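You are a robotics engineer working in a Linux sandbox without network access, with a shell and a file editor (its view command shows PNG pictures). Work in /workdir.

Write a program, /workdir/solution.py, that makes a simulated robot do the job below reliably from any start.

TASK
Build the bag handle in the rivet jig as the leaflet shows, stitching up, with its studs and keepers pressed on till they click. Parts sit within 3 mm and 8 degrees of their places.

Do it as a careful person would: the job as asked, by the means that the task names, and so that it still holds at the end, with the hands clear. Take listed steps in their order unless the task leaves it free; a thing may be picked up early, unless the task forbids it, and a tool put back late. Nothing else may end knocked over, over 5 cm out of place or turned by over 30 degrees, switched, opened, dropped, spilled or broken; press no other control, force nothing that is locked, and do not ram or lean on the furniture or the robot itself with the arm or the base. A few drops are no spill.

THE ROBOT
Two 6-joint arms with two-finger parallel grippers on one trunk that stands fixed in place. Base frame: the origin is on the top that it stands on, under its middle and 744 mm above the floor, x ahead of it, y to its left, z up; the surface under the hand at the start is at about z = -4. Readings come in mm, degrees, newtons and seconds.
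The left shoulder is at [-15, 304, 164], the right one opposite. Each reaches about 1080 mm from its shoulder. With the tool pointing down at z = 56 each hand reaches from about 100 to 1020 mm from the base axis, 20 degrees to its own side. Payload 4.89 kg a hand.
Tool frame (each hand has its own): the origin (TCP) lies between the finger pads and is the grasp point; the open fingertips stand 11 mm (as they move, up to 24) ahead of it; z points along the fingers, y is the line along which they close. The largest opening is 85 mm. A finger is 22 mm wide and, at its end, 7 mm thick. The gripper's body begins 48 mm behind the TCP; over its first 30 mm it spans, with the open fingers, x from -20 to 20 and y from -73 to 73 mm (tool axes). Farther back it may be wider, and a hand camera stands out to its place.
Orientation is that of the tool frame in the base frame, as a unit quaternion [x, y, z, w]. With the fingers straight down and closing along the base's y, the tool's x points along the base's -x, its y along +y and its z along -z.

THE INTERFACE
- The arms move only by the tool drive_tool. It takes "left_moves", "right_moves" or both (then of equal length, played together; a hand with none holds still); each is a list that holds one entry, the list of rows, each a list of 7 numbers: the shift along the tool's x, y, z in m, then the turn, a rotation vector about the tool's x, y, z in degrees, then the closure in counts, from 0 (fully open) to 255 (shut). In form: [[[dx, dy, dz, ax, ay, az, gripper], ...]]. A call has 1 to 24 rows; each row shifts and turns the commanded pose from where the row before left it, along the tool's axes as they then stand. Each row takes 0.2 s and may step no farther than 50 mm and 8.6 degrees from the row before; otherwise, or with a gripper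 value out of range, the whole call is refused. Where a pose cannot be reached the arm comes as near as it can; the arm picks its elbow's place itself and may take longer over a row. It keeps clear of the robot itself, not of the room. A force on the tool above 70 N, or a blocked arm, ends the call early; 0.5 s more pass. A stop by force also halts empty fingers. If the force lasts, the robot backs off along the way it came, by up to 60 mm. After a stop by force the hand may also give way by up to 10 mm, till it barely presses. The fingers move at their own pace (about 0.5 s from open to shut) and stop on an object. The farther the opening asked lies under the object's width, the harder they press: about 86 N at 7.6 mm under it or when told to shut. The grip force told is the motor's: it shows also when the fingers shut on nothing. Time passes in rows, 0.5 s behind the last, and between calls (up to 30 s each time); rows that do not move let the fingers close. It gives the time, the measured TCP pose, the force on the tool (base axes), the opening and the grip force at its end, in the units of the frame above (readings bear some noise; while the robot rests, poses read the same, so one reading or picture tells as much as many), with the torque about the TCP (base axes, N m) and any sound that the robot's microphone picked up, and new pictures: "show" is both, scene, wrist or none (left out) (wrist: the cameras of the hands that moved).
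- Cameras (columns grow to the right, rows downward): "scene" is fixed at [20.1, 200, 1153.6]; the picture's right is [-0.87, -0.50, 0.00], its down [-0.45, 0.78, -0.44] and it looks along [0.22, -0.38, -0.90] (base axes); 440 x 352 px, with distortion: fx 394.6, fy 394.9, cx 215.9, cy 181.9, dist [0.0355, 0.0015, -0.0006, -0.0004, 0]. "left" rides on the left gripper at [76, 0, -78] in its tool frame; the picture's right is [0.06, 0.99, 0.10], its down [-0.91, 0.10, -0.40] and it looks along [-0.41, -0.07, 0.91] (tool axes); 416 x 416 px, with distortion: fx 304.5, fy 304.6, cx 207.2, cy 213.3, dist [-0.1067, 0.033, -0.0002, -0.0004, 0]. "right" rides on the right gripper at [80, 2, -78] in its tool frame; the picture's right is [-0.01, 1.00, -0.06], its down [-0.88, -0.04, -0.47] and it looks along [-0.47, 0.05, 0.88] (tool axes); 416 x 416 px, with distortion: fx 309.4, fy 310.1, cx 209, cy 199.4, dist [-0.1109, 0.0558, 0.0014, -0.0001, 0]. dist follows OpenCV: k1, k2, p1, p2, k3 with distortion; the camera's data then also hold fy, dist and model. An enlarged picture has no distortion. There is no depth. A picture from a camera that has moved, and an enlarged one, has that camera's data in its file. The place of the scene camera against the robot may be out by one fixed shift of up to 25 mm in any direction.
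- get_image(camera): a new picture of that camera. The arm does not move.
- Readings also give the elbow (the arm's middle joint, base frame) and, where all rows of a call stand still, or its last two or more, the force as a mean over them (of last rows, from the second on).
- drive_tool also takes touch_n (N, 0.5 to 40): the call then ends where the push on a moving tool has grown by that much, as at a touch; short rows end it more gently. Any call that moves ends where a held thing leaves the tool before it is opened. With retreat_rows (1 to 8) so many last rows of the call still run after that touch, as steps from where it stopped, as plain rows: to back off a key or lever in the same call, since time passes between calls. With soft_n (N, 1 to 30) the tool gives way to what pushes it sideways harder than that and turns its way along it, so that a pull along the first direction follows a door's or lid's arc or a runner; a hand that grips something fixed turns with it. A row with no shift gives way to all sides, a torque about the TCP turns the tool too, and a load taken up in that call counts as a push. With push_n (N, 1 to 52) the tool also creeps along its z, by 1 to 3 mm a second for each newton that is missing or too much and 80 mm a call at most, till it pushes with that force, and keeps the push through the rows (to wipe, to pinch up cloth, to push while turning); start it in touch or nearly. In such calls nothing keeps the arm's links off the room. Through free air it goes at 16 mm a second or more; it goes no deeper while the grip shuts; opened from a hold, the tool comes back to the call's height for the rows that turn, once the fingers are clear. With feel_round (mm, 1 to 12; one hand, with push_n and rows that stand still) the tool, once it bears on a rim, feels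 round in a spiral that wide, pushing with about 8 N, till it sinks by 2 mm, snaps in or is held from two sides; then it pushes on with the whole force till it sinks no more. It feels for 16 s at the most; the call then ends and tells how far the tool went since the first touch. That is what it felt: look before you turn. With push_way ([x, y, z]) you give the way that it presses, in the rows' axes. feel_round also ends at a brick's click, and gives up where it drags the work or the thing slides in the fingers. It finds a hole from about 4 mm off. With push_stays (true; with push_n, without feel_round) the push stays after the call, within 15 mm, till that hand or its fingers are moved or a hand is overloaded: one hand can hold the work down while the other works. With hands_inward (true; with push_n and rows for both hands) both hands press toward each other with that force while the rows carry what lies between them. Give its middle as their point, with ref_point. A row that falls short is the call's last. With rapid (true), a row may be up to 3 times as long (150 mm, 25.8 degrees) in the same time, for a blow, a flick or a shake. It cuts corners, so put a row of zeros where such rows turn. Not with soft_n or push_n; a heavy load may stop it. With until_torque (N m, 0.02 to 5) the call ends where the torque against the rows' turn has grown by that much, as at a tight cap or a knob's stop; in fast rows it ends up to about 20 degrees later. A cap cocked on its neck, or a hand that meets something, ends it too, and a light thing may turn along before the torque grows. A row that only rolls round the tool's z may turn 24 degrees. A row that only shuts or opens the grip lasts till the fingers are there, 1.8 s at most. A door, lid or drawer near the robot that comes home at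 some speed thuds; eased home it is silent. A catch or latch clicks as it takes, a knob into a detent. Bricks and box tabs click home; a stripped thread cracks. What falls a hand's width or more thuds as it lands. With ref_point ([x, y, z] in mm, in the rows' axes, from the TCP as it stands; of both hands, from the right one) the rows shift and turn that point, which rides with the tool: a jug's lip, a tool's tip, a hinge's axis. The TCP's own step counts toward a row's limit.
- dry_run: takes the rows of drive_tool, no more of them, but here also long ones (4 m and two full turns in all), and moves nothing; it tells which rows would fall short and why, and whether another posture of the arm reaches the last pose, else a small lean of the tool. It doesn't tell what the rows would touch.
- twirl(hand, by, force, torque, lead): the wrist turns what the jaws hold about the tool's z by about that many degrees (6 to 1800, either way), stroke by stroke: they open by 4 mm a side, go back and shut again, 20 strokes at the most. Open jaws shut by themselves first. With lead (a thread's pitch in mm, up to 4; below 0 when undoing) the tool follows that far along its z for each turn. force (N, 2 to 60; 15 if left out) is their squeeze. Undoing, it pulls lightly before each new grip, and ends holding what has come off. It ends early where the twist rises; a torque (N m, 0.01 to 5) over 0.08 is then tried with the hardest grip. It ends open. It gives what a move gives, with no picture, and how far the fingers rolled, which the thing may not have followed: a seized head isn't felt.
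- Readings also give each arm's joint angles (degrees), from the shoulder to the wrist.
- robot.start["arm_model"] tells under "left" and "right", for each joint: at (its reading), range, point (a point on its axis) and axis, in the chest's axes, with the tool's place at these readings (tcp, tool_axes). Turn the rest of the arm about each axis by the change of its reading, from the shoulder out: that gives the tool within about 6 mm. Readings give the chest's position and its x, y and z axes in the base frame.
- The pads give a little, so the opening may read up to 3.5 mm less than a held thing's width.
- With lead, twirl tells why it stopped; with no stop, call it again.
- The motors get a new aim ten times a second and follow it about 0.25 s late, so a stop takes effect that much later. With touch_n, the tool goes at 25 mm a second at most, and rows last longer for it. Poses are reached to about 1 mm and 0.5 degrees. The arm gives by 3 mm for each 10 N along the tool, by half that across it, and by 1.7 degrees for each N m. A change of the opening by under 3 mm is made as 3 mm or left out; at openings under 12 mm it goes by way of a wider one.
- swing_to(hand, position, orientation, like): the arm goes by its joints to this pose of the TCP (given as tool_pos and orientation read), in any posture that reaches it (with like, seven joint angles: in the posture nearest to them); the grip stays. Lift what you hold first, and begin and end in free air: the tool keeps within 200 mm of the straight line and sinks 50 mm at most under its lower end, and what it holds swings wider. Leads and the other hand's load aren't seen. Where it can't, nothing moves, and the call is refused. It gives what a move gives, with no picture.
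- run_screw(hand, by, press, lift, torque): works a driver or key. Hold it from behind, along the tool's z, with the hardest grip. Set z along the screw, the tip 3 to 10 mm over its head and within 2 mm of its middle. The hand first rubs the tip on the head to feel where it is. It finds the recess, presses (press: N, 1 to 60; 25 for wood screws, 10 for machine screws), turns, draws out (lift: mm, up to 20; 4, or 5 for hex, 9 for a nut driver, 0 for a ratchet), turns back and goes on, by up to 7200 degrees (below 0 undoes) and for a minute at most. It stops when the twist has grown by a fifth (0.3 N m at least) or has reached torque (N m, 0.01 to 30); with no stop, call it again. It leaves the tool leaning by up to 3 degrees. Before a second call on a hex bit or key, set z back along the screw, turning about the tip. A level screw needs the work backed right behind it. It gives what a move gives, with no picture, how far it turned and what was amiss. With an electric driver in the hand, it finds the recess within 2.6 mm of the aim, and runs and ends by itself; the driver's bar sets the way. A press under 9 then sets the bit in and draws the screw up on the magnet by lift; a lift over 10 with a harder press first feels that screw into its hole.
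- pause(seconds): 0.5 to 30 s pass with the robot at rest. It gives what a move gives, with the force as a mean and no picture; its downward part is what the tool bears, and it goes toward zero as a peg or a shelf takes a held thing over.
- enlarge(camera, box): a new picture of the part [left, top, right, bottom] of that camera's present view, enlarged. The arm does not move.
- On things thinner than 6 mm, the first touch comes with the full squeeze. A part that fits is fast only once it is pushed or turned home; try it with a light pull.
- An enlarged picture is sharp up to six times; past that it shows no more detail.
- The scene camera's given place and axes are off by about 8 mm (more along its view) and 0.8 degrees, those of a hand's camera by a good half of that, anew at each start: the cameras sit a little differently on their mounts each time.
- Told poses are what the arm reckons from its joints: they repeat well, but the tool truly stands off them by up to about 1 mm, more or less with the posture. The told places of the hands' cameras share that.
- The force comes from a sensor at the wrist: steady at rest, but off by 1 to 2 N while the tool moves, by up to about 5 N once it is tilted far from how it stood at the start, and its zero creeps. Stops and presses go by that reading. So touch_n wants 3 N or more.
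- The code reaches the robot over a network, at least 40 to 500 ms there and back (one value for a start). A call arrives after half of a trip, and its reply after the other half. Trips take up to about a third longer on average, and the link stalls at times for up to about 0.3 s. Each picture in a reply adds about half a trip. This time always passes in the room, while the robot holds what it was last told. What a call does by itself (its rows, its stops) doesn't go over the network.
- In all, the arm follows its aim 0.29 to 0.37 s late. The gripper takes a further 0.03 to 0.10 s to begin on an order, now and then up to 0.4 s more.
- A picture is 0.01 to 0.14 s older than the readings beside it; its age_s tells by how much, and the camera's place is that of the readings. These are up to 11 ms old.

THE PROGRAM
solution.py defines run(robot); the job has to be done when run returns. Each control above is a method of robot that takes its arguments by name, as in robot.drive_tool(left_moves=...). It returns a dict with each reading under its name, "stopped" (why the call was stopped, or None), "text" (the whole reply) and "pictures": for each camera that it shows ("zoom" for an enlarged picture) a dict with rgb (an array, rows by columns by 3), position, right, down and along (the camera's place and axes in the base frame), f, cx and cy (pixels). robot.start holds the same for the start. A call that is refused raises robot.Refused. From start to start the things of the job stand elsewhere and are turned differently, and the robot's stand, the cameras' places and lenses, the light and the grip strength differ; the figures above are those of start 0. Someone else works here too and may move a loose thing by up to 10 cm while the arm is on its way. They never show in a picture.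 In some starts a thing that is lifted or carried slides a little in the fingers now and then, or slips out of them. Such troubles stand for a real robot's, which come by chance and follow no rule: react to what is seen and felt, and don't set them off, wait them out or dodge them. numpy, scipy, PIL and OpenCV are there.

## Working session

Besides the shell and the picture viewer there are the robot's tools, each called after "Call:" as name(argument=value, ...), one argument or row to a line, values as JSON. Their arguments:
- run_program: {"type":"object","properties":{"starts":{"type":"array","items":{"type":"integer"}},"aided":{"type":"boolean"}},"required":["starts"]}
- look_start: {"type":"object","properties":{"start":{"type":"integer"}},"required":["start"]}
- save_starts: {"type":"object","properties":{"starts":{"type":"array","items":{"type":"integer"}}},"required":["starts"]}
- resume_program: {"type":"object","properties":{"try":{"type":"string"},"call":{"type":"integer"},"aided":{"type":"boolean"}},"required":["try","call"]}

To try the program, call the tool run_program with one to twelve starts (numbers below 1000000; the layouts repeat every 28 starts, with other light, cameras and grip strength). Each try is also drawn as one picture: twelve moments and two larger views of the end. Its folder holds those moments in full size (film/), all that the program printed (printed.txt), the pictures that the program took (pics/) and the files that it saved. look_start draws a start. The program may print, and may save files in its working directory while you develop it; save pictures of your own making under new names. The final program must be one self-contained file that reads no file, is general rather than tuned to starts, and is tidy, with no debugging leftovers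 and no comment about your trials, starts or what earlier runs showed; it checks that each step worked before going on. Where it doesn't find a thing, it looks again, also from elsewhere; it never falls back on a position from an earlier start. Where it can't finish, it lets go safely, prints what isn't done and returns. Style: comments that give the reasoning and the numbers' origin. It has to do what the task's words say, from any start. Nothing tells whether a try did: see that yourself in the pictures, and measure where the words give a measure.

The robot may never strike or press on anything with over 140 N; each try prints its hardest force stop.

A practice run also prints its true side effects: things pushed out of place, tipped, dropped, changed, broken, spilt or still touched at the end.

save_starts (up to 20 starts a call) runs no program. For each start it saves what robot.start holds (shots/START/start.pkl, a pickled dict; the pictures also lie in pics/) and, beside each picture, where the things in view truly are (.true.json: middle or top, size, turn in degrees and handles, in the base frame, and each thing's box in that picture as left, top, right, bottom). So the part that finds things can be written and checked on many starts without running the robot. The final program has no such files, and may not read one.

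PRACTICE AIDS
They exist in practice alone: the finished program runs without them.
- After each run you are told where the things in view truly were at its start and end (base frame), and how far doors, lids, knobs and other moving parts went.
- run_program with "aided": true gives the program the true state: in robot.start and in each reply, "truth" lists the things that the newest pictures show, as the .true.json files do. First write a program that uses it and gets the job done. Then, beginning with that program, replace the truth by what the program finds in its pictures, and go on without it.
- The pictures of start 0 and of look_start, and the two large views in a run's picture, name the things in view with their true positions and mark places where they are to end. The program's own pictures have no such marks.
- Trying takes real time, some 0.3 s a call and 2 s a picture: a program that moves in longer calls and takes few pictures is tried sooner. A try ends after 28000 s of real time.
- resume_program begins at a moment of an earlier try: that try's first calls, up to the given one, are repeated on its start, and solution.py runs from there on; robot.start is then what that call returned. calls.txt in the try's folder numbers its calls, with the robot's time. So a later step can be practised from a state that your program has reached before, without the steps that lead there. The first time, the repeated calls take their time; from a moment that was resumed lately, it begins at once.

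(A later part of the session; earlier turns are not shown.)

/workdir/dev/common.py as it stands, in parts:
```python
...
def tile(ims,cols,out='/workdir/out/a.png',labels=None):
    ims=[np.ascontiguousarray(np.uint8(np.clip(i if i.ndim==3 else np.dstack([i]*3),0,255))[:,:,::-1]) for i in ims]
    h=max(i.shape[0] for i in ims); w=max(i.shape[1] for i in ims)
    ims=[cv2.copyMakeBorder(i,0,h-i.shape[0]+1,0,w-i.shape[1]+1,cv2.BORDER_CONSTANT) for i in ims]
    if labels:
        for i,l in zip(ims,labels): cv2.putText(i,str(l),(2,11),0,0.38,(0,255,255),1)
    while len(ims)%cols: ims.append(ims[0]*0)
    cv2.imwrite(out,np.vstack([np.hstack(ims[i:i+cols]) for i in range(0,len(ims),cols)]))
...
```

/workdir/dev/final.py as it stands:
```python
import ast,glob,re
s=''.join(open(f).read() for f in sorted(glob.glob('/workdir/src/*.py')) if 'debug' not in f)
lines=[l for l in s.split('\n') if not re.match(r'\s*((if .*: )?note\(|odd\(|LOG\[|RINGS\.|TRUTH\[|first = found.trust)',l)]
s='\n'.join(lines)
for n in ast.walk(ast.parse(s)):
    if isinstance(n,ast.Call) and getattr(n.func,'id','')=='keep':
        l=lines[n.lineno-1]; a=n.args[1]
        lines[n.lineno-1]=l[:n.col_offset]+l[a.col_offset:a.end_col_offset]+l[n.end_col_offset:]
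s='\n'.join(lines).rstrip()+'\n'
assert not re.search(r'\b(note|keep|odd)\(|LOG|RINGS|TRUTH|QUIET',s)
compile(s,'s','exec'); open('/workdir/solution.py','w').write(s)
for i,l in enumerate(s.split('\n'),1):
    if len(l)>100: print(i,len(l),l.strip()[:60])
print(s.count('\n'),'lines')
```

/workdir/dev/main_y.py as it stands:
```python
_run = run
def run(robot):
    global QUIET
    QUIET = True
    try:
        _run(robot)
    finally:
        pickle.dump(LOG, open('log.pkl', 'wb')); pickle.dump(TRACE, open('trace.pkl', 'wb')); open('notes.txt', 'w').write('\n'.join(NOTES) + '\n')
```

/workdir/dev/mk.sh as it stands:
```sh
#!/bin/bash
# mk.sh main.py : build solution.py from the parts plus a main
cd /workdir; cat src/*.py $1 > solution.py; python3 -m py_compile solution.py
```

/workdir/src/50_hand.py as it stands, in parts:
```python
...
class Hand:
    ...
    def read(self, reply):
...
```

```bash
cd /workdir && python3 dev/final.py && python3 dev/lint.py; wc -l solution.py; grep -n "note(\|keep(\|LOG\|TRUTH\|pickle\|open(" solution.py; cp solution.py dev/final_059.py; diff dev/final_052.py solution.py | grep '^>' | cut -c3-
```

```text
2356 lines
2356 solution.py
        # Leather with one long edge up on something: the jig's plate alone makes it lean by 0.3.
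        self.propped = bool(self.kind.holes) and abs(R[2, 1]) > 0.2
        # A stretch of the built core, with one of its holes, has much the same outline as a tab.
        core = (part.name == "tab" and (np.abs(self.jig.offset(part.middle())) < (75, 6)).all()
                and abs(part.R[:, 1] @ heading(self.jig.yaw)) < 0.25)
        if raised > 9 or core or part.middle()[2] + 4 < ground[0] \
    def expect(self, part, trust=1.0):
        """Note where a part should have come to rest. With full trust, it is taken next."""
        settled.trust = trust
    # For metal they keep clear of the ground, and of the 2.2 mm flange of an upright post.
    if part.kind.holes:
        lift = max(sunk - 1.2 * (ground <= 2 * PLATE_TOP), 0)
    else:
        lift = max(sunk + 0.7 + 2.2 * (part.name == "post" and not part.lie), 0)
        ways = list(itertools.product(range(-4, 5, 2), range(-12, 13, 4)))
        ways = list(itertools.product(range(0, 360, 9), (-20, -10, 0, 10, 20)))
    if kind.holes:
        poses += [part.turned(turn("z", part.yaw + yaw) @ turn("x", lean))
                  for yaw, lie in ways if not lie for lean in (-48, -34, -20, 20, 34, 48)]
                - DEPTH_DOUBT * (fit.lie == COCKED or fit.propped))
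def way_out(part, point, stock):
    """The way to slide a part that cannot be gripped: off what props it, or away from the jig."""
    if part.propped:
        return heading(bearing(part.R[:, 2]))
    if stock.jig.covers(point, 35):
        return stock.jig.outward(point)
    # What else hems it in is not known, so any way is tried that keeps off the table's edges.
    return heading(bearing(stock.jig.middle - point) + stock.dice.uniform(-90, 90))


def slide_clear(hand, part, point, stock):
    """Slide a part a little way, under the shut fingertips. Returns it as it should then lie."""
    shift, R = 25 * way_out(part, point, stock), aim(bearing(-hand.R[:, 0]))
        hand.drive([(hand.p + shift, R)], 1.5, push_n=5)  # slowly, to follow it if it sinks
    def misses(self, point):
        """How many grasps have come to nothing at about this place."""
        return sum(apart(point, old) < 25 for old, _ in self.failed)

        point = part.at(grasp.grip.point)
        slidable = part.foot() < hand.jig.table + PLATE_TOP + 5 and not on_robot(point)
        if part.propped and slidable:
            raise Mishap(slide_clear(hand, part, point, self.stock), "leaned against something")
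            hemmed_in = part.kind.holes > 1 and hand.jig.covers(point, 35) or self.misses(p) > 2
            if hemmed_in and slidable:
                part = slide_clear(hand, part, point, self.stock)
        # What has been missed time and again may merely look like the part: others then go first.
        self.stock.expect(part, 0.3 if self.picker.misses(part.middle()) > 3 else 1.0)
                if mishaps[seat] > 15:
```

Call:
run_program(
  starts=[270,271,272,273,274,275,276,277,278,279,280,281],
)

```text
start 270: the program ran to its end; ended at 839 s after 518 calls; force stops 0; side effects: none; picture: runs/059_start270/film.png
truly, at the start (base frame, mm): stitched black top strip middle [129.0, 155.0, 16.0], turned -172.0 degrees; red core strip middle [106.0, 265.0, 16.0], turned -173.0 degrees; beige lining strip middle [118.0, 212.0, 16.0], turned -171.0 degrees; brass rivet post middle [357.0, -85.0, 7.0], turned 110.0 degrees; brass rivet post middle [558.0, -473.0, 7.0], turned -29.0 degrees; brass keeper middle [454.0, -490.0, 3.0], turned -162.0 degrees; brass keeper middle [376.0, -330.0, 3.0], turned 178.0 degrees; silver dome stud middle [375.0, -593.0, 4.0], turned -90.0 degrees; silver dome stud middle [331.0, -141.0, 4.0], turned 179.0 degrees; silver dome stud middle [292.0, -609.0, 4.0], turned -20.0 degrees; leaflet middle [581.0, -1.0, 132.0], turned -81.0 degrees
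truly, at the end (base frame, mm): stitched black top strip middle [233.0, -117.0, 22.0], turned 102.0 degrees; red core strip middle [233.0, -117.0, 26.0], turned 102.0 degrees; beige lining strip middle [233.0, -116.0, 30.0], turned 102.0 degrees; brown ring tab middle [265.0, -263.0, 26.0], turned -78.0 degrees; brown ring tab middle [201.0, 30.0, 26.0], turned 102.0 degrees; brass keeper middle [213.0, -25.0, 28.0], turned -78.0 degrees; brass keeper middle [253.0, -208.0, 28.0], turned -78.0 degrees; silver dome stud middle [206.0, 9.0, 39.0], turned 126.0 degrees; tab rest middle [304.0, -456.0, 6.0], turned -64.0 degrees
The handle is built; all studs and keepers have clicked.

start 271: the program ran to its end; ended at 1051 s after 680 calls; force stops 0; side effects: none; picture: runs/059_start271/film.png
truly, at the start (base frame, mm): stitched black top strip middle [205.0, 219.0, 18.0], turned 3.0 degrees; red core strip middle [184.0, 333.0, 18.0], turned -175.0 degrees; beige lining strip middle [197.0, 276.0, 18.0], turned -175.0 degrees; brown ring tab middle [176.0, -282.0, 17.0], turned -106.0 degrees; brown ring tab middle [226.0, -311.0, 17.0], turned -130.0 degrees; brass rivet post middle [412.0, 27.0, 7.0], turned 77.0 degrees; brass rivet post middle [340.0, -447.0, 7.0], turned 32.0 degrees; brass rivet post middle [337.0, -388.0, 7.0], turned 70.0 degrees; brass keeper middle [445.0, -64.0, 3.0], turned -76.0 degrees; brass keeper middle [584.0, -287.0, 3.0], turned 79.0 degrees; silver dome stud middle [483.0, -219.0, 4.0], turned 80.0 degrees; silver dome stud middle [235.0, -435.0, 4.0], turned 129.0 degrees; leaflet middle [626.0, 18.0, 128.0], turned -78.0 degrees
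truly, at the end (base frame, mm): stitched black top strip middle [304.0, -36.0, 21.0], turned -80.0 degrees; red core strip middle [304.0, -36.0, 24.0], turned 100.0 degrees; beige lining strip middle [304.0, -36.0, 27.0], turned -80.0 degrees; brown ring tab middle [281.0, 97.0, 24.0], turned 100.0 degrees; brown ring tab middle [327.0, -168.0, 24.0], turned -80.0 degrees; brass rivet post middle [285.0, 78.0, 25.0], turned -46.0 degrees; brass keeper middle [319.0, -119.0, 26.0], turned -80.0 degrees; brass keeper middle [289.0, 47.0, 26.0], turned 100.0 degrees; silver dome stud middle [313.0, -89.0, 36.0], turned -104.0 degrees; silver dome stud middle [324.0, -150.0, 36.0], turned 35.0 degrees; silver dome stud middle [305.0, -37.0, 36.0], turned 110.0 degrees; silver dome stud middle [295.0, 16.0, 36.0], turned 108.0 degrees; silver dome stud middle [285.0, 78.0, 36.0], turned 0.0 degrees; tab rest middle [210.0, -290.0, 7.0], turned -107.0 degrees; leather rest middle [197.0, 276.0, 7.0], turned -82.0 degrees
Trying again: the stitched strip slipped out of the fingers.
Trying again: the dome stud slipped out of the fingers.
Trying again: the dome stud did not click on.
Trying again: the dome stud could not be got between the fingers.
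Trying again: the dome stud could not be got between the fingers.
The handle is built; all studs and keepers have clicked.

start 272: the program ran to its end; ended at 843 s after 533 calls; force stops 0; side effects: none; picture: runs/059_start272/film.png
truly, at the start (base frame, mm): beige lining strip middle [262.0, 236.0, 13.0], turned -6.0 degrees; red core strip middle [270.0, 366.0, 13.0], turned 0.0 degrees; stitched black top strip middle [267.0, 298.0, 13.0], turned 180.0 degrees; brown ring tab middle [291.0, -439.0, 14.0], turned -53.0 degrees; brown ring tab middle [339.0, -402.0, 14.0], turned -52.0 degrees; brass rivet post middle [502.0, -466.0, 4.0], turned 175.0 degrees; brass rivet post middle [410.0, 29.0, 4.0], turned -79.0 degrees; brass rivet post middle [301.0, -528.0, 4.0], turned 40.0 degrees; brass rivet post middle [525.0, -332.0, 4.0], turned 103.0 degrees; brass keeper middle [583.0, -471.0, 0.0], turned 64.0 degrees; brass keeper middle [195.0, -162.0, 0.0], turned 60.0 degrees; silver dome stud middle [379.0, -33.0, 1.0], turned -180.0 degrees; silver dome stud middle [439.0, -213.0, 1.0], turned 26.0 degrees; silver dome stud middle [461.0, -399.0, 1.0], turned 50.0 degrees; silver dome stud middle [435.0, -97.0, 1.0], turned -173.0 degrees; leaflet middle [613.0, -8.0, 135.0], turned -76.0 degrees
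truly, at the end (base frame, mm): beige lining strip middle [300.0, -61.0, 18.0], turned -80.0 degrees; red core strip middle [300.0, -61.0, 21.0], turned -80.0 degrees; stitched black top strip middle [299.0, -60.0, 25.0], turned 100.0 degrees; brown ring tab middle [275.0, 78.0, 21.0], turned 100.0 degrees; brown ring tab middle [324.0, -199.0, 21.0], turned -80.0 degrees; brass rivet post middle [300.0, -60.0, 23.0], turned -70.0 degrees; brass keeper middle [284.0, 27.0, 24.0], turned 101.0 degrees; brass keeper middle [315.0, -147.0, 24.0], turned 100.0 degrees; silver dome stud middle [321.0, -179.0, 34.0], turned -135.0 degrees; silver dome stud middle [278.0, 59.0, 34.0], turned 101.0 degrees; tab rest middle [313.0, -418.0, 3.0], turned -53.0 degrees; leather rest middle [267.0, 300.0, 3.0], turned -95.0 degrees
The handle is built; all studs and keepers have clicked.

start 273: the program ran to its end; ended at 849 s after 562 calls; force stops 0; side effects: none; picture: runs/059_start273/film.png
truly, at the start (base frame, mm): beige lining strip middle [295.0, 310.0, 17.0], turned 19.0 degrees; red core strip middle [286.0, 374.0, 17.0], turned 3.0 degrees; stitched black top strip middle [297.0, 248.0, 17.0], turned -160.0 degrees; brown ring tab middle [276.0, -363.0, 16.0], turned -68.0 degrees; brown ring tab middle [327.0, -328.0, 16.0], turned -63.0 degrees; brass rivet post middle [260.0, -48.0, 7.0], turned -172.0 degrees; brass rivet post middle [460.0, -82.0, 7.0], turned -94.0 degrees; brass rivet post middle [447.0, 6.0, 7.0], turned 130.0 degrees; brass rivet post middle [365.0, -467.0, 7.0], turned 90.0 degrees; brass keeper middle [653.0, -370.0, 3.0], turned -145.0 degrees; brass keeper middle [327.0, -493.0, 3.0], turned -46.0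 degrees; silver dome stud middle [513.0, -410.0, 3.0], turned 173.0 degrees; silver dome stud middle [403.0, 26.0, 3.0], turned -88.0 degrees; silver dome stud middle [508.0, -157.0, 3.0], turned 119.0 degrees; silver dome stud middle [498.0, -299.0, 3.0], turned 37.0 degrees; silver dome stud middle [416.0, -374.0, 3.0], turned -120.0 degrees
truly, at the end (base frame, mm): beige lining strip middle [312.0, -37.0, 21.0], turned -85.0 degrees; red core strip middle [312.0, -36.0, 24.0], turned -85.0 degrees; stitched black top strip middle [312.0, -36.0, 28.0], turned 95.0 degrees; brown ring tab middle [301.0, 105.0, 24.0], turned 95.0 degrees; brown ring tab middle [324.0, -178.0, 24.0], turned -85.0 degrees; brass rivet post middle [321.0, -158.0, 26.0], turned 174.0 degrees; brass rivet post middle [312.0, -37.0, 26.0], turned -166.0 degrees; brass keeper middle [305.0, 52.0, 26.0], turned -85.0 degrees; brass keeper middle [319.0, -124.0, 26.0], turned 94.0 degrees; silver dome stud middle [312.0, -37.0, 37.0], turned -143.0 degrees; silver dome stud middle [321.0, -158.0, 37.0], turned -24.0 degrees; silver dome stud middle [316.0, -92.0, 37.0], turned 33.0 degrees; silver dome stud middle [302.0, 84.0, 37.0], turned -149.0 degrees; silver dome stud middle [308.0, 18.0, 37.0], turned -65.0 degrees; tab rest middle [298.0, -340.0, 6.0], turned -63.0 degrees; leather rest middle [292.0, 314.0, 6.0], turned -86.0 degrees
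Trying again: the keeper slipped out of the fingers.
The handle is built; all studs and keepers have clicked.

start 274: the program ran to its end; ended at 1061 s after 531 calls; force stops 1, the hardest at 70 N; side effects: none; picture: runs/059_start274/film.png
truly, at the start (base frame, mm): stitched black top strip middle [235.0, 198.0, 17.0], turned 9.0 degrees; red core strip middle [224.0, 316.0, 17.0], turned -161.0 degrees; beige lining strip middle [226.0, 252.0, 17.0], turned 11.0 degrees; brown ring tab middle [367.0, -497.0, 18.0], turned -41.0 degrees; brown ring tab middle [413.0, -459.0, 18.0], turned -32.0 degrees; brass rivet post middle [488.0, -325.0, 8.0], turned 33.0 degrees; brass rivet post middle [469.0, -145.0, 8.0], turned 136.0 degrees; brass rivet post middle [504.0, -180.0, 8.0], turned -140.0 degrees; brass rivet post middle [199.0, -551.0, 8.0], turned 35.0 degrees; brass keeper middle [292.0, -665.0, 4.0], turned -149.0 degrees; silver dome stud middle [430.0, -183.0, 5.0], turned 47.0 degrees; silver dome stud middle [315.0, -619.0, 5.0], turned -139.0 degrees; leaflet middle [655.0, -68.0, 141.0], turned -75.0 degrees
truly, at the end (base frame, mm): stitched black top strip middle [318.0, -136.0, 22.0], turned -79.0 degrees; red core strip middle [317.0, -136.0, 25.0], turned 101.0 degrees; beige lining strip middle [317.0, -135.0, 28.0], turned -79.0 degrees; brown ring tab middle [292.0, 0.0, 25.0], turned 101.0 degrees; brown ring tab middle [343.0, -270.0, 25.0], turned -80.0 degrees; brass rivet post middle [328.0, -188.0, 26.0], turned 27.0 degrees; brass rivet post middle [308.0, -82.0, 26.0], turned 156.0 degrees; brass rivet post middle [339.0, -251.0, 26.0], turned -24.0 degrees; brass rivet post middle [296.0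, -19.0, 26.0], turned -14.0 degrees; brass keeper middle [301.0, -50.0, 27.0], turned -80.0 degrees; brass keeper middle [333.0, -219.0, 27.0], turned -79.0 degrees; silver dome stud middle [328.0, -188.0, 37.0], turned 92.0 degrees; silver dome stud middle [296.0, -19.0, 37.0], turned 93.0 degrees; silver dome stud middle [339.0, -251.0, 37.0], turned -74.0 degrees; silver dome stud middle [317.0, -135.0, 37.0], turned -161.0 degrees; tab rest middle [384.0, -475.0, 7.0], turned -41.0 degrees
The handle is built; all studs and keepers have clicked.

start 275: the program ran to its end; ended at 803 s after 515 calls; force stops 2, the hardest at 130 N; side effects: none; picture: runs/059_start275/film.png
truly, at the start (base frame, mm): stitched black top strip middle [311.0, 398.0, 12.0], turned -147.0 degrees; red core strip middle [285.0, 447.0, 12.0], turned 37.0 degrees; beige lining strip middle [343.0, 343.0, 12.0], turned 27.0 degrees; brown ring tab middle [218.0, -302.0, 10.0], turned -71.0 degrees; brown ring tab middle [272.0, -287.0, 11.0], turned -86.0 degrees; brass rivet post middle [399.0, 1.0, 0.0], turned -68.0 degrees; brass rivet post middle [416.0, -342.0, 0.0], turned -95.0 degrees; brass keeper middle [510.0, -380.0, -4.0], turned -111.0 degrees; brass keeper middle [458.0, -230.0, -4.0], turned 123.0 degrees; silver dome stud middle [253.0, -195.0, -3.0], turned 97.0 degrees; silver dome stud middle [342.0, -269.0, -3.0], turned -118.0 degrees; silver dome stud middle [407.0, -74.0, -3.0], turned 118.0 degrees; silver dome stud middle [328.0, -311.0, -3.0], turned 31.0 degrees; leaflet middle [634.0, 25.0, 123.0], turned -90.0 degrees; tab rest middle [241.0, -286.0, 0.0], turned -86.0 degrees
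truly, at the end (base frame, mm): stitched black top strip middle [267.0, 27.0, 13.0], turned -89.0 degrees; red core strip middle [267.0, 27.0, 17.0], turned 91.0 degrees; beige lining strip middle [267.0, 27.0, 20.0], turned -89.0 degrees; brown ring tab middle [266.0, 159.0, 17.0], turned 91.0 degrees; brown ring tab middle [270.0, -106.0, 17.0], turned -88.0 degrees; brass keeper middle [266.0, 110.0, 19.0], turned -89.0 degrees; brass keeper middle [269.0, -55.0, 19.0], turned 91.0 degrees; silver dome stud middle [268.0, -25.0, 28.0], turned -165.0 degrees; silver dome stud middle [268.0, 27.0, 28.0], turned -72.0 degrees; silver dome stud middle [267.0, 79.0, 28.0], turned 149.0 degrees; silver dome stud middle [266.0, 140.0, 28.0], turned -97.0 degrees; leather rest middle [315.0, 396.0, 1.0], turned -63.0 degrees; tab rest middle [241.0, -286.0, 0.0], turned -86.0 degrees
The handle is built; all studs and keepers have clicked.

start 276: the program ran to its end; ended at 1029 s after 611 calls; force stops 0; side effects: none; picture: runs/059_start276/film.png
truly, at the start (base frame, mm): stitched black top strip middle [333.0, 507.0, 16.0], turned -174.0 degrees; red core strip middle [333.0, 576.0, 16.0], turned 22.0 degrees; beige lining strip middle [336.0, 446.0, 16.0], turned 12.0 degrees; brown ring tab middle [275.0, -224.0, 17.0], turned -31.0 degrees; brown ring tab middle [321.0, -185.0, 17.0], turned -49.0 degrees; brass rivet post middle [533.0, -207.0, 7.0], turned 129.0 degrees; brass rivet post middle [438.0, -225.0, 7.0], turned 4.0 degrees; brass keeper middle [373.0, 52.0, 3.0], turned 109.0 degrees; brass keeper middle [314.0, 282.0, 3.0], turned 144.0 degrees; silver dome stud middle [338.0, -340.0, 4.0], turned 17.0 degrees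; silver dome stud middle [366.0, 217.0, 4.0], turned 135.0 degrees; silver dome stud middle [126.0, 181.0, 4.0], turned 122.0 degrees; silver dome stud middle [402.0, -168.0, 4.0], turned 178.0 degrees; leaflet middle [583.0, 199.0, 140.0], turned -79.0 degrees
truly, at the end (base frame, mm): stitched black top strip middle [324.0, -397.0, -1.0], turned -24.0 degrees; red core strip middle [333.0, 576.0, 16.0], turned 22.0 degrees; beige lining strip middle [336.0, 446.0, 16.0], turned 12.0 degrees; brown ring tab middle [275.0, -224.0, 17.0], turned -31.0 degrees; brown ring tab middle [321.0, -185.0, 17.0], turned -49.0 degrees; brass keeper middle [373.0, 52.0, 3.0], turned 109.0 degrees; brass keeper middle [314.0, 282.0, 3.0], turned 144.0 degrees; silver dome stud middle [338.0, -340.0, 4.0], turned 17.0 degrees; silver dome stud middle [366.0, 217.0, 4.0], turned 135.0 degrees; silver dome stud middle [126.0, 181.0, 4.0], turned 122.0 degrees; silver dome stud middle [402.0, -168.0, 4.0], turned 178.0 degrees; leather rest middle [334.0, 511.0, 6.0], turned -91.0 degrees; leaflet middle [583.0, 199.0, 140.0], turned -79.0 degrees; tab rest middle [296.0, -203.0, 6.0], turned -49.0 degrees
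Trying again: the rivet post slipped out of the fingers.
Trying again: the rivet post is not seen in its seat.
Trying again: the rivet post slipped out of the fingers.
Trying again: the stitched strip is not seen in its seat.
Trying again: the stitched strip lay with its stitching down.
Trying again: the rivet post is no longer in its seat.
The handle is not finished: no rivet post was found within reach. Still to be fitted: 1 x rivet post, 1 x stitched strip, 1 x core strip, 2 x ring tab, 1 x beige strip, 5 x dome stud, 2 x keeper.

start 277: the program ran to its end; ended at 1161 s after 599 calls; force stops 1, the hardest at 70 N; side effects: none; picture: runs/059_start277/film.png
truly, at the start (base frame, mm): stitched black top strip middle [541.0, 396.0, 18.0], turned -12.0 degrees; red core strip middle [537.0, 455.0, 18.0], turned -10.0 degrees; beige lining strip middle [541.0, 338.0, 18.0], turned -8.0 degrees; brown ring tab middle [305.0, -165.0, 17.0], turned -95.0 degrees; brown ring tab middle [366.0, -168.0, 17.0], turned -97.0 degrees; brass rivet post middle [189.0, 67.0, 8.0], turned 22.0 degrees; brass rivet post middle [490.0, -5.0, 8.0], turned -82.0 degrees; brass rivet post middle [363.0, -40.0, 8.0], turned 69.0 degrees; brass rivet post middle [225.0, 197.0, 8.0], turned 59.0 degrees; brass rivet post middle [184.0, -336.0, 8.0], turned -61.0 degrees; brass keeper middle [465.0, 93.0, 4.0], turned 69.0 degrees; brass keeper middle [350.0, -326.0, 4.0], turned 144.0 degrees; silver dome stud middle [263.0, 210.0, 5.0], turned -135.0 degrees; silver dome stud middle [344.0, -277.0, 5.0], turned -64.0 degrees; silver dome stud middle [79.0, -143.0, 5.0], turned -131.0 degrees; silver dome stud middle [117.0, -36.0, 5.0], turned 157.0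 degrees
truly, at the end (base frame, mm): stitched black top strip middle [316.0, 147.0, 23.0], turned -98.0 degrees; red core strip middle [315.0, 147.0, 27.0], turned -98.0 degrees; beige lining strip middle [316.0, 149.0, 31.0], turned 82.0 degrees; brown ring tab middle [294.0, -3.0, 27.0], turned -98.0 degrees; brown ring tab middle [338.0, 298.0, 27.0], turned 82.0 degrees; brass rivet post middle [335.0, 277.0, 29.0], turned -88.0 degrees; brass rivet post middle [315.0, 148.0, 29.0], turned -42.0 degrees; brass rivet post middle [296.0, 20.0, 29.0], turned 162.0 degrees; brass rivet post middle [324.0, 207.0, 29.0], turned 99.0 degrees; brass keeper middle [329.0, 243.0, 29.0], turned 82.0 degrees; brass keeper middle [302.0, 55.0, 29.0], turned -98.0 degrees; silver dome stud middle [324.0, 207.0, 40.0], turned -160.0 degrees; silver dome stud middle [306.0, 89.0, 40.0], turned -20.0 degrees; silver dome stud middle [296.0, 20.0, 40.0], turned -53.0 degrees; silver dome stud middle [335.0, 277.0, 40.0], turned -42.0 degrees; silver dome stud middle [315.0, 148.0, 40.0], turned -150.0 degrees
Trying again: the rivet post could not be got between the fingers.
The handle is built; all studs and keepers have clicked.

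start 278: the program ran to its end; ended at 1256 s after 663 calls; force stops 0; side effects: none; picture: runs/059_start278/film.png
truly, at the start (base frame, mm): beige lining strip middle [288.0, 278.0, 18.0], turned 160.0 degrees; red core strip middle [310.0, 332.0, 18.0], turned -33.0 degrees; stitched black top strip middle [262.0, 236.0, 18.0], turned 164.0 degrees; brown ring tab middle [208.0, -316.0, 18.0], turned -85.0 degrees; brown ring tab middle [267.0, -311.0, 18.0], turned -85.0 degrees; brass rivet post middle [228.0, -480.0, 7.0], turned -154.0 degrees; brass keeper middle [158.0, -358.0, 3.0], turned -73.0 degrees; brass keeper middle [49.0, -212.0, 3.0], turned -12.0 degrees; leaflet middle [543.0, -94.0, 135.0], turned -89.0 degrees
truly, at the end (base frame, mm): stitched black top strip middle [182.0, -18.0, 28.0], turned 86.0 degrees; brown ring tab middle [191.0, 120.0, 24.0], turned 86.0 degrees; brown ring tab middle [174.0, -154.0, 24.0], turned -94.0 degrees; brass keeper middle [187.0, 67.0, 26.0], turned -94.0 degrees; brass keeper middle [177.0, -104.0, 26.0], turned -94.0 degrees; silver dome stud middle [179.0, -72.0, 36.0], turned 106.0 degrees; silver dome stud middle [185.0, 36.0, 36.0], turned 70.0 degrees; silver dome stud middle [190.0, 99.0, 36.0], turned -107.0 degrees; silver dome stud middle [174.0, -135.0, 36.0], turned -12.0 degrees; silver dome stud middle [182.0, -18.0, 36.0], turned 53.0 degrees; leather rest middle [287.0, 283.0, 7.0], turned -116.0 degrees; tab rest middle [237.0, -311.0, 7.0], turned -85.0 degrees; leaflet middle [543.0, -94.0, 135.0], turned -89.0 degrees
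Trying again: the keeper slipped out of the fingers.
Trying again: the keeper slipped out of the fingers.
The handle is built; all studs and keepers have clicked.

start 279: the program ran to its end; ended at 1026 s after 680 calls; force stops 0; side effects: none; picture: runs/059_start279/film.png
truly, at the start (base frame, mm): beige lining strip middle [344.0, 334.0, 15.0], turned 160.0 degrees; red core strip middle [372.0, 388.0, 15.0], turned -32.0 degrees; stitched black top strip middle [326.0, 265.0, 15.0], turned -19.0 degrees; brown ring tab middle [92.0, -148.0, 15.0], turned -80.0 degrees; brass rivet post middle [421.0, -383.0, 5.0], turned 68.0 degrees; brass rivet post middle [163.0, 79.0, 5.0], turned -121.0 degrees; brass rivet post middle [250.0, -192.0, 5.0], turned 72.0 degrees; brass rivet post middle [281.0, -384.0, 5.0], turned 25.0 degrees; brass keeper middle [226.0, -384.0, 1.0], turned 93.0 degrees; silver dome stud middle [344.0, -158.0, 2.0], turned 7.0 degrees; silver dome stud middle [294.0, -433.0, 2.0], turned -43.0 degrees; silver dome stud middle [290.0, -147.0, 2.0], turned 88.0 degrees; silver dome stud middle [304.0, -44.0, 2.0], turned 166.0 degrees; silver dome stud middle [247.0, -420.0, 2.0], turned 23.0 degrees; leaflet middle [584.0, -28.0, 136.0], turned -105.0 degrees
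truly, at the end (base frame, mm): beige lining strip middle [217.0, -28.0, 18.0], turned 76.0 degrees; red core strip middle [217.0, -28.0, 21.0], turned -104.0 degrees; stitched black top strip middle [217.0, -28.0, 25.0], turned -104.0 degrees; brown ring tab middle [249.0, 99.0, 21.0], turned 77.0 degrees; brown ring tab middle [186.0, -154.0, 21.0], turned -104.0 degrees; brass rivet post middle [190.0, -136.0, 23.0], turned 65.0 degrees; brass rivet post middle [218.0, -28.0, 23.0], turned -123.0 degrees; brass keeper middle [237.0, 51.0, 23.0], turned 76.0 degrees; brass keeper middle [198.0, -107.0, 23.0], turned 76.0 degrees; silver dome stud middle [230.0, 22.0, 33.0], turned 64.0 degrees; silver dome stud middle [218.0, -28.0, 33.0], turned -48.0 degrees; silver dome stud middle [244.0, 81.0, 33.0], turned 163.0 degrees; silver dome stud middle [205.0, -77.0, 33.0], turned 152.0 degrees; silver dome stud middle [190.0, -136.0, 33.0], turned -135.0 degrees; leather rest middle [345.0, 328.0, 5.0], turned -110.0 degrees
Trying again: the rivet post slipped out of the fingers.
The handle is built; all studs and keepers have clicked.

start 280: the program ran to its end; ended at 805 s after 514 calls; force stops 0; side effects: none; picture: runs/059_start280/film.png
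truly, at the start (base frame, mm): beige lining strip middle [420.0, 214.0, 17.0], turned 50.0 degrees; red core strip middle [346.0, 316.0, 17.0], turned -127.0 degrees; stitched black top strip middle [384.0, 266.0, 17.0], turned -137.0 degrees; brown ring tab middle [317.0, -383.0, 15.0], turned -98.0 degrees; brown ring tab middle [379.0, -392.0, 15.0], turned -98.0 degrees; brass rivet post middle [468.0, -329.0, 5.0], turned -49.0 degrees; brass rivet post middle [407.0, -88.0, 5.0], turned -83.0 degrees; brass keeper middle [390.0, -241.0, 2.0], turned -147.0 degrees; brass keeper middle [304.0, -513.0, 2.0], turned -131.0 degrees; silver dome stud middle [367.0, 110.0, 2.0], turned -179.0 degrees; silver dome stud middle [512.0, -419.0, 2.0], turned 68.0 degrees; silver dome stud middle [478.0, -237.0, 2.0], turned 97.0 degrees; leaflet middle [637.0, -40.0, 119.0], turned -89.0 degrees; tab rest middle [348.0, -385.0, 4.0], turned -98.0 degrees; leather rest middle [382.0, 266.0, 5.0], turned -55.0 degrees
truly, at the end (base frame, mm): beige lining strip middle [310.0, -71.0, 20.0], turned 90.0 degrees; red core strip middle [310.0, -71.0, 23.0], turned 90.0 degrees; stitched black top strip middle [310.0, -71.0, 27.0], turned -90.0 degrees; brown ring tab middle [310.0, -213.0, 23.0], turned -90.0 degrees; brown ring tab middle [310.0, 71.0, 23.0], turned 90.0 degrees; brass rivet post middle [310.0, -71.0, 25.0], turned -9.0 degrees; brass rivet post middle [311.0, -127.0, 25.0], turned -97.0 degrees; brass rivet post middle [310.0, -16.0, 25.0], turned -143.0 degrees; brass keeper middle [310.0, -159.0, 25.0], turned -90.0 degrees; brass keeper middle [310.0, 17.0, 25.0], turned -90.0 degrees; silver dome stud middle [310.0, -71.0, 36.0], turned -86.0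 degrees; silver dome stud middle [310.0, 51.0, 36.0], turned -171.0 degrees; silver dome stud middle [311.0, -127.0, 36.0], turned 58.0 degrees; silver dome stud middle [310.0, -16.0, 36.0], turned 168.0 degrees; silver dome stud middle [310.0, -193.0, 36.0], turned 25.0 degrees; tab rest middle [348.0, -385.0, 4.0], turned -98.0 degrees
The handle is built; all studs and keepers have clicked.

start 281: the program ran to its end; ended at 33 s after 28 calls; force stops 0; side effects: none; picture: runs/059_start281/film.png
truly, at the start (base frame, mm): stitched black top strip middle [231.0, 293.0, 12.0], turned -159.0 degrees; red core strip middle [209.0, 345.0, 12.0], turned -162.0 degrees; beige lining strip middle [249.0, 229.0, 12.0], turned 13.0 degrees; brown ring tab middle [311.0, -393.0, 12.0], turned -64.0 degrees; brown ring tab middle [367.0, -355.0, 12.0], turned -63.0 degrees; brass rivet post middle [385.0, -91.0, 2.0], turned -113.0 degrees; brass rivet post middle [414.0, -452.0, 2.0], turned -13.0 degrees; brass rivet post middle [279.0, -551.0, 2.0], turned 115.0 degrees; brass rivet post middle [613.0, -335.0, 2.0], turned -150.0 degrees; brass keeper middle [335.0, 115.0, -2.0], turned 4.0 degrees; brass keeper middle [557.0, -408.0, -2.0], turned 5.0 degrees; silver dome stud middle [359.0, -152.0, -1.0], turned -131.0 degrees; silver dome stud middle [422.0, -230.0, -1.0], turned 172.0 degrees; silver dome stud middle [541.0, -309.0, -1.0], turned 142.0 degrees; silver dome stud middle [463.0, -111.0, -1.0], turned 56.0 degrees; silver dome stud middle [495.0, -289.0, -1.0], turned -72.0 degrees
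truly, at the end (base frame, mm): stitched black top strip middle [231.0, 293.0, 12.0], turned -159.0 degrees; red core strip middle [209.0, 345.0, 12.0], turned -162.0 degrees; beige lining strip middle [249.0, 229.0, 12.0], turned 13.0 degrees; brown ring tab middle [311.0, -393.0, 12.0], turned -64.0 degrees; brown ring tab middle [367.0, -355.0, 12.0], turned -63.0 degrees; brass rivet post middle [385.0, -91.0, 2.0], turned -113.0 degrees; brass rivet post middle [414.0, -452.0, 2.0], turned -13.0 degrees; brass rivet post middle [279.0, -551.0, 2.0], turned 115.0 degrees; brass rivet post middle [613.0, -335.0, 2.0], turned -150.0 degrees; brass rivet post middle [231.0, -321.0, 2.0], turned 23.0 degrees; brass keeper middle [335.0, 115.0, -2.0], turned 4.0 degrees; brass keeper middle [557.0, -408.0, -2.0], turned 5.0 degrees; silver dome stud middle [359.0, -152.0, -1.0], turned -131.0 degrees; silver dome stud middle [422.0, -230.0, -1.0], turned 172.0 degrees; silver dome stud middle [541.0, -309.0, -1.0], turned 142.0 degrees; silver dome stud middle [463.0, -111.0, -1.0], turned 56.0 degrees
The handle is not finished: OpenCV(4.12.0) /io/opencv/modules/imgproc/src/imgwarp.cpp:1713: error: (-215:Assertion failed) dst.cols < SHRT_MAX && dst.rows < SHRT_MAX && src.cols < SHRT_MAX && src.rows < SHRT_MAX in function 'remap'
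. Still to be fitted: 5 x rivet post, 1 x beige strip, 1 x stitched strip, 1 x core strip, 2 x ring tab, 5 x dome stud, 2 x keeper.
```

```bash
cd /workdir && dev/mk.sh dev/main_y.py; grep -v "s drive_tool$\|s dry_run$\|s enlarge$\|s get_image$" runs/059_start275/calls.txt | head; ls runs/059_start281/pics | grep png | tr '\n' ' '
```

```text
000_left.png 000_right.png 000_scene.png 008_left.png 009_right.png 012_left.png 016_zoom.png 020_left.png 023_left.png 026_zoom.png 030_zoom.png 
```

Call:
run_program(
  starts=[275,276,281],
)

```text
start 275: the program ran to its end; ended at 776 s after 505 calls; force stops 1, the hardest at 70 N; side effects: none; picture: runs/060_start275/film.png
truly, at the start (base frame, mm): stitched black top strip middle [311.0, 398.0, 12.0], turned -147.0 degrees; red core strip middle [285.0, 447.0, 12.0], turned 37.0 degrees; beige lining strip middle [343.0, 343.0, 12.0], turned 27.0 degrees; brown ring tab middle [218.0, -302.0, 10.0], turned -71.0 degrees; brown ring tab middle [272.0, -287.0, 11.0], turned -86.0 degrees; brass rivet post middle [399.0, 1.0, 0.0], turned -68.0 degrees; brass rivet post middle [416.0, -342.0, 0.0], turned -95.0 degrees; brass keeper middle [510.0, -380.0, -4.0], turned -111.0 degrees; brass keeper middle [458.0, -230.0, -4.0], turned 123.0 degrees; silver dome stud middle [253.0, -195.0, -3.0], turned 97.0 degrees; silver dome stud middle [342.0, -269.0, -3.0], turned -118.0 degrees; silver dome stud middle [407.0, -74.0, -3.0], turned 118.0 degrees; silver dome stud middle [328.0, -311.0, -3.0], turned 31.0 degrees; leaflet middle [634.0, 25.0, 123.0], turned -90.0 degrees; tab rest middle [241.0, -286.0, 0.0], turned -86.0 degrees
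truly, at the end (base frame, mm): beige lining strip middle [267.0, 27.0, 20.0], turned -89.0 degrees; brown ring tab middle [270.0, -105.0, 17.0], turned -89.0 degrees; brown ring tab middle [266.0, 159.0, 17.0], turned 91.0 degrees; brass rivet post middle [268.0, -25.0, 18.0], turned -67.0 degrees; brass rivet post middle [267.0, 78.0, 18.0], turned 104.0 degrees; brass rivet post middle [268.0, 27.0, 18.0], turned 80.0 degrees; brass rivet post middle [266.0, 140.0, 18.0], turned 31.0 degrees; brass keeper middle [266.0, 110.0, 19.0], turned -89.0 degrees; brass keeper middle [268.0, -55.0, 19.0], turned 91.0 degrees; silver dome stud middle [268.0, -25.0, 28.0], turned -152.0 degrees; silver dome stud middle [267.0, 78.0, 28.0], turned -67.0 degrees; silver dome stud middle [269.0, -86.0, 28.0], turned 90.0 degrees; silver dome stud middle [268.0, 27.0, 28.0], turned 84.0 degrees; silver dome stud middle [266.0, 140.0, 28.0], turned -97.0 degrees; leather rest middle [315.0, 396.0, 1.0], turned -63.0 degrees; tab rest middle [241.0, -286.0, 0.0], turned -86.0 degrees
The handle is built; all studs and keepers have clicked.

start 276: the program ran to its end; ended at 734 s after 494 calls; force stops 0; side effects: none; picture: runs/060_start276/film.png
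truly, at the start (base frame, mm): stitched black top strip middle [333.0, 507.0, 16.0], turned -174.0 degrees; red core strip middle [333.0, 576.0, 16.0], turned 22.0 degrees; beige lining strip middle [336.0, 446.0, 16.0], turned 12.0 degrees; brown ring tab middle [275.0, -224.0, 17.0], turned -31.0 degrees; brown ring tab middle [321.0, -185.0, 17.0], turned -49.0 degrees; brass rivet post middle [533.0, -207.0, 7.0], turned 129.0 degrees; brass rivet post middle [438.0, -225.0, 7.0], turned 4.0 degrees; brass keeper middle [373.0, 52.0, 3.0], turned 109.0 degrees; brass keeper middle [314.0, 282.0, 3.0], turned 144.0 degrees; silver dome stud middle [338.0, -340.0, 4.0], turned 17.0 degrees; silver dome stud middle [366.0, 217.0, 4.0], turned 135.0 degrees; silver dome stud middle [126.0, 181.0, 4.0], turned 122.0 degrees; silver dome stud middle [402.0, -168.0, 4.0], turned 178.0 degrees; leaflet middle [583.0, 199.0, 140.0], turned -79.0 degrees
truly, at the end (base frame, mm): stitched black top strip middle [250.0, 133.0, 22.0], turned 99.0 degrees; red core strip middle [251.0, 133.0, 25.0], turned -81.0 degrees; beige lining strip middle [251.0, 133.0, 29.0], turned -81.0 degrees; brown ring tab middle [228.0, 277.0, 25.0], turned 99.0 degrees; brown ring tab middle [274.0, -11.0, 25.0], turned -81.0 degrees; brass rivet post middle [231.0, 256.0, 27.0], turned 88.0 degrees; brass rivet post middle [260.0, 76.0, 27.0], turned 169.0 degrees; brass rivet post middle [271.0, 10.0, 27.0], turned -2.0 degrees; brass keeper middle [236.0, 223.0, 28.0], turned -81.0 degrees; brass keeper middle [265.0, 43.0, 28.0], turned 99.0 degrees; silver dome stud middle [242.0, 189.0, 38.0], turned 120.0 degrees; silver dome stud middle [271.0, 10.0, 38.0], turned 74.0 degrees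; silver dome stud middle [260.0, 76.0, 38.0], turned -126.0 degrees; silver dome stud middle [231.0, 256.0, 38.0], turned -178.0 degrees; silver dome stud middle [251.0, 133.0, 38.0], turned -138.0 degrees; leather rest middle [334.0, 511.0, 6.0], turned -91.0 degrees
The handle is built; all studs and keepers have clicked.

start 281: the program ran to its end; ended at 818 s after 551 calls; force stops 0; side effects: none; picture: runs/060_start281/film.png
truly, at the start (base frame, mm): stitched black top strip middle [231.0, 293.0, 12.0], turned -159.0 degrees; red core strip middle [209.0, 345.0, 12.0], turned -162.0 degrees; beige lining strip middle [249.0, 229.0, 12.0], turned 13.0 degrees; brown ring tab middle [311.0, -393.0, 12.0], turned -64.0 degrees; brown ring tab middle [367.0, -355.0, 12.0], turned -63.0 degrees; brass rivet post middle [385.0, -91.0, 2.0], turned -113.0 degrees; brass rivet post middle [414.0, -452.0, 2.0], turned -13.0 degrees; brass rivet post middle [279.0, -551.0, 2.0], turned 115.0 degrees; brass rivet post middle [613.0, -335.0, 2.0], turned -150.0 degrees; brass keeper middle [335.0, 115.0, -2.0], turned 4.0 degrees; brass keeper middle [557.0, -408.0, -2.0], turned 5.0 degrees; silver dome stud middle [359.0, -152.0, -1.0], turned -131.0 degrees; silver dome stud middle [422.0, -230.0, -1.0], turned 172.0 degrees; silver dome stud middle [541.0, -309.0, -1.0], turned 142.0 degrees; silver dome stud middle [463.0, -111.0, -1.0], turned 56.0 degrees; silver dome stud middle [495.0, -289.0, -1.0], turned -72.0 degrees
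truly, at the end (base frame, mm): stitched black top strip middle [282.0, -66.0, 17.0], turned -79.0 degrees; red core strip middle [282.0, -66.0, 21.0], turned 102.0 degrees; beige lining strip middle [282.0, -68.0, 24.0], turned -78.0 degrees; brown ring tab middle [253.0, 78.0, 21.0], turned 102.0 degrees; brown ring tab middle [312.0, -211.0, 21.0], turned -78.0 degrees; brass keeper middle [263.0, 22.0, 23.0], turned -78.0 degrees; brass keeper middle [300.0, -158.0, 23.0], turned 102.0 degrees; silver dome stud middle [308.0, -190.0, 33.0], turned -139.0 degrees; silver dome stud middle [271.0, -10.0, 33.0], turned -146.0 degrees; silver dome stud middle [282.0, -67.0, 33.0], turned -176.0 degrees; silver dome stud middle [294.0, -123.0, 33.0], turned 28.0 degrees; silver dome stud middle [256.0, 57.0, 33.0], turned -51.0 degrees; tab rest middle [338.0, -367.0, 1.0], turned -63.0 degrees; leather rest middle [229.0, 289.0, 1.0], turned -72.0 degrees
Trying again: the core strip slipped out of the fingers.
The handle is built; all studs and keepers have clicked.
```

```bash
cd /workdir && cat src/40_leaflet.py; sed -n '/def read_leaflet/,/def side_border/p' src/60_cell.py | head -70; python3 - <<'EOF'
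exec(open('/workdir/dev/common.py').read())
L='012_left 016_zoom 020_left 023_left 026_zoom 030_zoom'.split()
tile([cv2.resize(cv2.imread(f'runs/059_start281/pics/{l}.png')[...,::-1],(250,250),interpolation=cv2.INTER_AREA) for l in L],6,labels=L)
EOF
```

```text
# ---------------------------------------------------------------------------------------------
# The leaflet
# ---------------------------------------------------------------------------------------------
# Places on the sheet are in sheet widths, to the right of and up from the middle of its lower
# edge. Its nine drawings of the jig, each 0.25 long: middle, fall to the right, darkness.
DRAWINGS = [((-0.319, 0.544), 0.076, 1.0), ((0, 0.521), 0.08, 0.5), ((0.319, 0.511), 0.076, 0.5),
            ((-0.319, 0.295), 0.074, 0.5), ((0, 0.298), 0.076, 0.5), ((0.319, 0.305), 0.076, 0.5),
            ((-0.319, 0.096), 0.076, 0.5), ((0, 0.118), 0.076, 1.0), ((0.319, 0.108), 0.0, 1.0)]
# The long strip that hovers over the jig in step 3 and in step 5, from end to end.
STRIP_IN_STEP = {3: ((0.235, 0.585), (0.405, 0.533)), 5: ((-0.085, 0.373), (0.085, 0.322))}
SHEET_HEIGHT, STAND_DEPTH = 0.73, 0.46
SHEET_LEAN = 60.0  # degrees from the table


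def on_sheet(sheet, table, places):
    """Base-frame points of places on a sheet (x, y of its foot, bearing of its back, width)."""
    x, y, yaw, width = (np.asarray(sheet, float)[..., i, None] for i in range(4))
    right, up = np.transpose(places)
    back = up * np.cos(np.radians(SHEET_LEAN))
    cos, sin = np.cos(np.radians(yaw)), np.sin(np.radians(yaw))
    return np.stack([x + width * (back * cos + right * sin), y + width * (back * sin - right * cos),
                     table + width * up * np.sin(np.radians(SHEET_LEAN))], -1)


def darkness(picture, reach):
    """0 on the brightest surface within `reach` pixels, 1 where the picture is black."""
    grey = cv2.GaussianBlur(picture.rgb.astype(np.float32).mean(2), (0, 0), 0.8)
    return 1 - grey / (ndimage.grey_closing(grey, size=reach) + 1)


def match_sheet(picture, table, guesses):
    """The sheet, near the best of the guesses, whose drawings fit the picture, and how well."""
    places, expected = [], []
    for middle, fall, dark in DRAWINGS:
        left, right = np.add(middle, (-0.125, fall / 2)), np.add(middle, (0.125, -fall / 2))
        for point in np.linspace(left, right, 4):
            places += [point, point - (0.01, 0.04)]
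            expected += [dark, 0]
        places += [left - (0.035, 0), right + (0.035, 0)]
        expected += [0, 0]
    expected = np.array(expected)
    span = np.ptp(picture.project(on_sheet(np.mean(guesses, 0), table, places))[:, 0])
    ink = cv2.GaussianBlur(darkness(picture, int(span / 9)), (0, 0), span / 90)
    hidden = np.float32(picture.fingers())

    def correlation(sheets):
        points = on_sheet(np.atleast_2d(sheets), table, places)
        pixels = picture.project(points)
        seen = picture.shows(points) & (picture.sample(hidden, pixels) == 0)
        count = seen.sum(1, keepdims=True) + 1e-6
        a, b = ((v - (v * seen).sum(1, keepdims=True) / count) * seen
                for v in (picture.sample(ink, pixels), expected))
        return ((a * b).sum(1) / np.sqrt((a * a).sum(1) * (b * b).sum(1) + 0.5)
                * np.minimum(1, count[:, 0] / (0.6 * len(places))))

    starts = guesses[np.argsort(-correlation(guesses))[:4]]
    fits = [descend(lambda s: -correlation(s)[0], start, (6, 6, 2, 10)) for start in starts]
    best = min(fits, key=lambda fit: fit.fun)
    return best.x, -best.fun


def read_order(picture, sheet, table):
    """The long strips from the bottom up, or None if steps 3 and 5 do not tell them apart."""
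    span = np.ptp(picture.project(on_sheet(sheet, table, [(-0.5, 0.3), (0.5, 0.3)]))[:, 0])
    ink, hidden = darkness(picture, int(span / 9)), np.float32(picture.fingers())
    shade = {}
    for step, ends in STRIP_IN_STEP.items():
        # The drawn strip is thin: try lines a little above and below and keep the darkest.
        lines = np.array([on_sheet(sheet, table, np.linspace(*ends, 15) + (0, rise))
                          for rise in np.linspace(-0.012, 0.012, 13)])
        pixels = picture.project(lines)
        if not picture.shows(lines).all() or picture.sample(hidden, pixels).any():
            return None
        shade[step] = np.median(picture.sample(ink, pixels), axis=1).max()
    note("shade", shade)
    if abs(shade[3] - shade[5]) < 0.15:  # printed black reads about 0.75, beige about 0.35
        return None
    return ("black", "beige") if shade[3] > shade[5] else ("beige", "black")


def leaflet_corners(sheet, table):
    """The corners of the wedge that the sheet and its stand fill."""
    face = on_sheet(sheet, table, list(itertools.product((-0.5, 0.5), (0, SHEET_HEIGHT))))
    return np.vstack([face, face[::2] + heading(sheet[2]) * sheet[3] * STAND_DEPTH])


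    def read_leaflet(self):
        """Find the leaflet and the table's sides. Returns the long strips from the bottom up."""
        for hand in self.hands:
            hand.rise(max(OVER_LEAFLET - hand.p[2], 0))
        if not (self.right.park() and self.left.park()):
            raise Failed("the arms find no way to their rests")
        sides = [keep("side", hand.snap()) for hand in self.hands]
        hand = self.left
        guesses = corners(range(380, 660, 14), range(-330, 340, 15), range(-21, 22, 7),
                          range(380, 480, 25))
        for y, yaw in ((20, 0), (150, 20), (-100, -20), (20, 0)):
            R = aim(yaw, 24)
            if not hand.go_to_any((hand.camera_at((x, y, 460), R), R) for x in (180, 240, 300)):
                continue
            sheet, fit = match_sheet(keep("leaflet", hand.snap()), self.table, guesses)
            if fit < 0.75:  # a true match correlates with about 0.95
                continue
            self.fence(sheet, sides)
            # Face it squarely, with the fingers swung up out of the way of its top row.
            place = at_height(sheet, 380) - 250 * heading(sheet[2])
            hand.go_to_any((hand.camera_at(place, R), R)
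                           for R in (aim(sheet[2], tilt) for tilt in (38, 32)))
            picture = keep("sheet", hand.zoom(self.leaflet[:4]))
            nearby = sheet + corners((-8, 0, 8), (-8, 0, 8), [0], [0])
            sheet, fit = match_sheet(picture, self.table, nearby)
            order = read_order(picture, sheet, self.table) if fit > 0.75 else None
            note("leaflet", sheet, fit, order)
            if order:
                return order
        raise Failed("the leaflet could not be read")

    def find_jig(self):
        """The jig to within about 10 mm, from its blue plate."""
        hand = self.left
        places = [(310, 0), (310, 200), (310, -150), (220, 0), (420, 0)]
        turns = [aim(yaw, -22) for yaw in (0, -90, -45)]  # the camera then looks straight down
        for _ in range(8):
            place = at_height(places.pop(0), 440) if places else None
            if place is None or not hand.go_to_any((hand.camera_at(place, R), R) for R in turns):
                continue
            plate = find_plate(self.table_view(keep("jig", hand.snap()), self.table + PLATE_TOP))
            note("plate", plate)
            if plate and 0.87 < plate.length / PLATE[0] < 1.14 and plate.whole:
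                return Jig([*plate.middle[:2], self.table + BAR_TOP, plate.yaw % 180,
                            plate.length / PLATE[0]])
            if plate and apart(plate.middle, place) > 25:
                places.insert(0, plate.middle)
        raise Failed("the jig was not found")

    def calibrate(self, hand, rough):
        """Find how the hand's camera truly sits, and the jig, from views of the empty pockets.

        Turning the hand about its own axis shows the camera's offset across it, tilting it the
        offset along it, and near and far views its angles.
        """
        hand.other.park()
        hand.jig, sightings = rough, []
        ahead = bearing(rough.middle - ARM_FOOT * (1, hand.sign, 1)) + 15 * hand.sign
        views = [(0, 0, 0, 190), (0, 0, -22, 80), (0, 0, 25, 80), (0, 0, 0, 45),
                 (0, 120, 0, HOVER), (0, 0, 0, HOVER), (0, -120, 0, HOVER),
                 (-100, -30, 0, HOVER), (100, -30, 0, HOVER)]
        spare_views = [(0, 60, 15, 120), (0, -60, -15, 120), (50, 90, 0, 60), (-50, -90, 0, 60)]
        for count, (along, yaw, tilt, distance) in enumerate(views + spare_views, 1):
            target = hand.jig.at((along * hand.sign, 0, 0))
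            turns = [aim(ahead + hand.sign * yaw + more, tilt) for more in (0, -25, 25, -50, 50)]
            if hand.go_to_any(((target - distance * R[:, 2], R) for R in turns), opening=WIDE_OPEN):
                near = np.abs(POCKETS - along * hand.sign) < (130 if count == 1 else 60)
                picture = keep("calib", hand.zoom(np.vstack([cube(p, 16) for p in hand.jig.pockets()[near]])))
                sightings += find_pockets(picture, hand.jig, 14 if count < 7 else 8)
            if len(sightings) >= 3:
```

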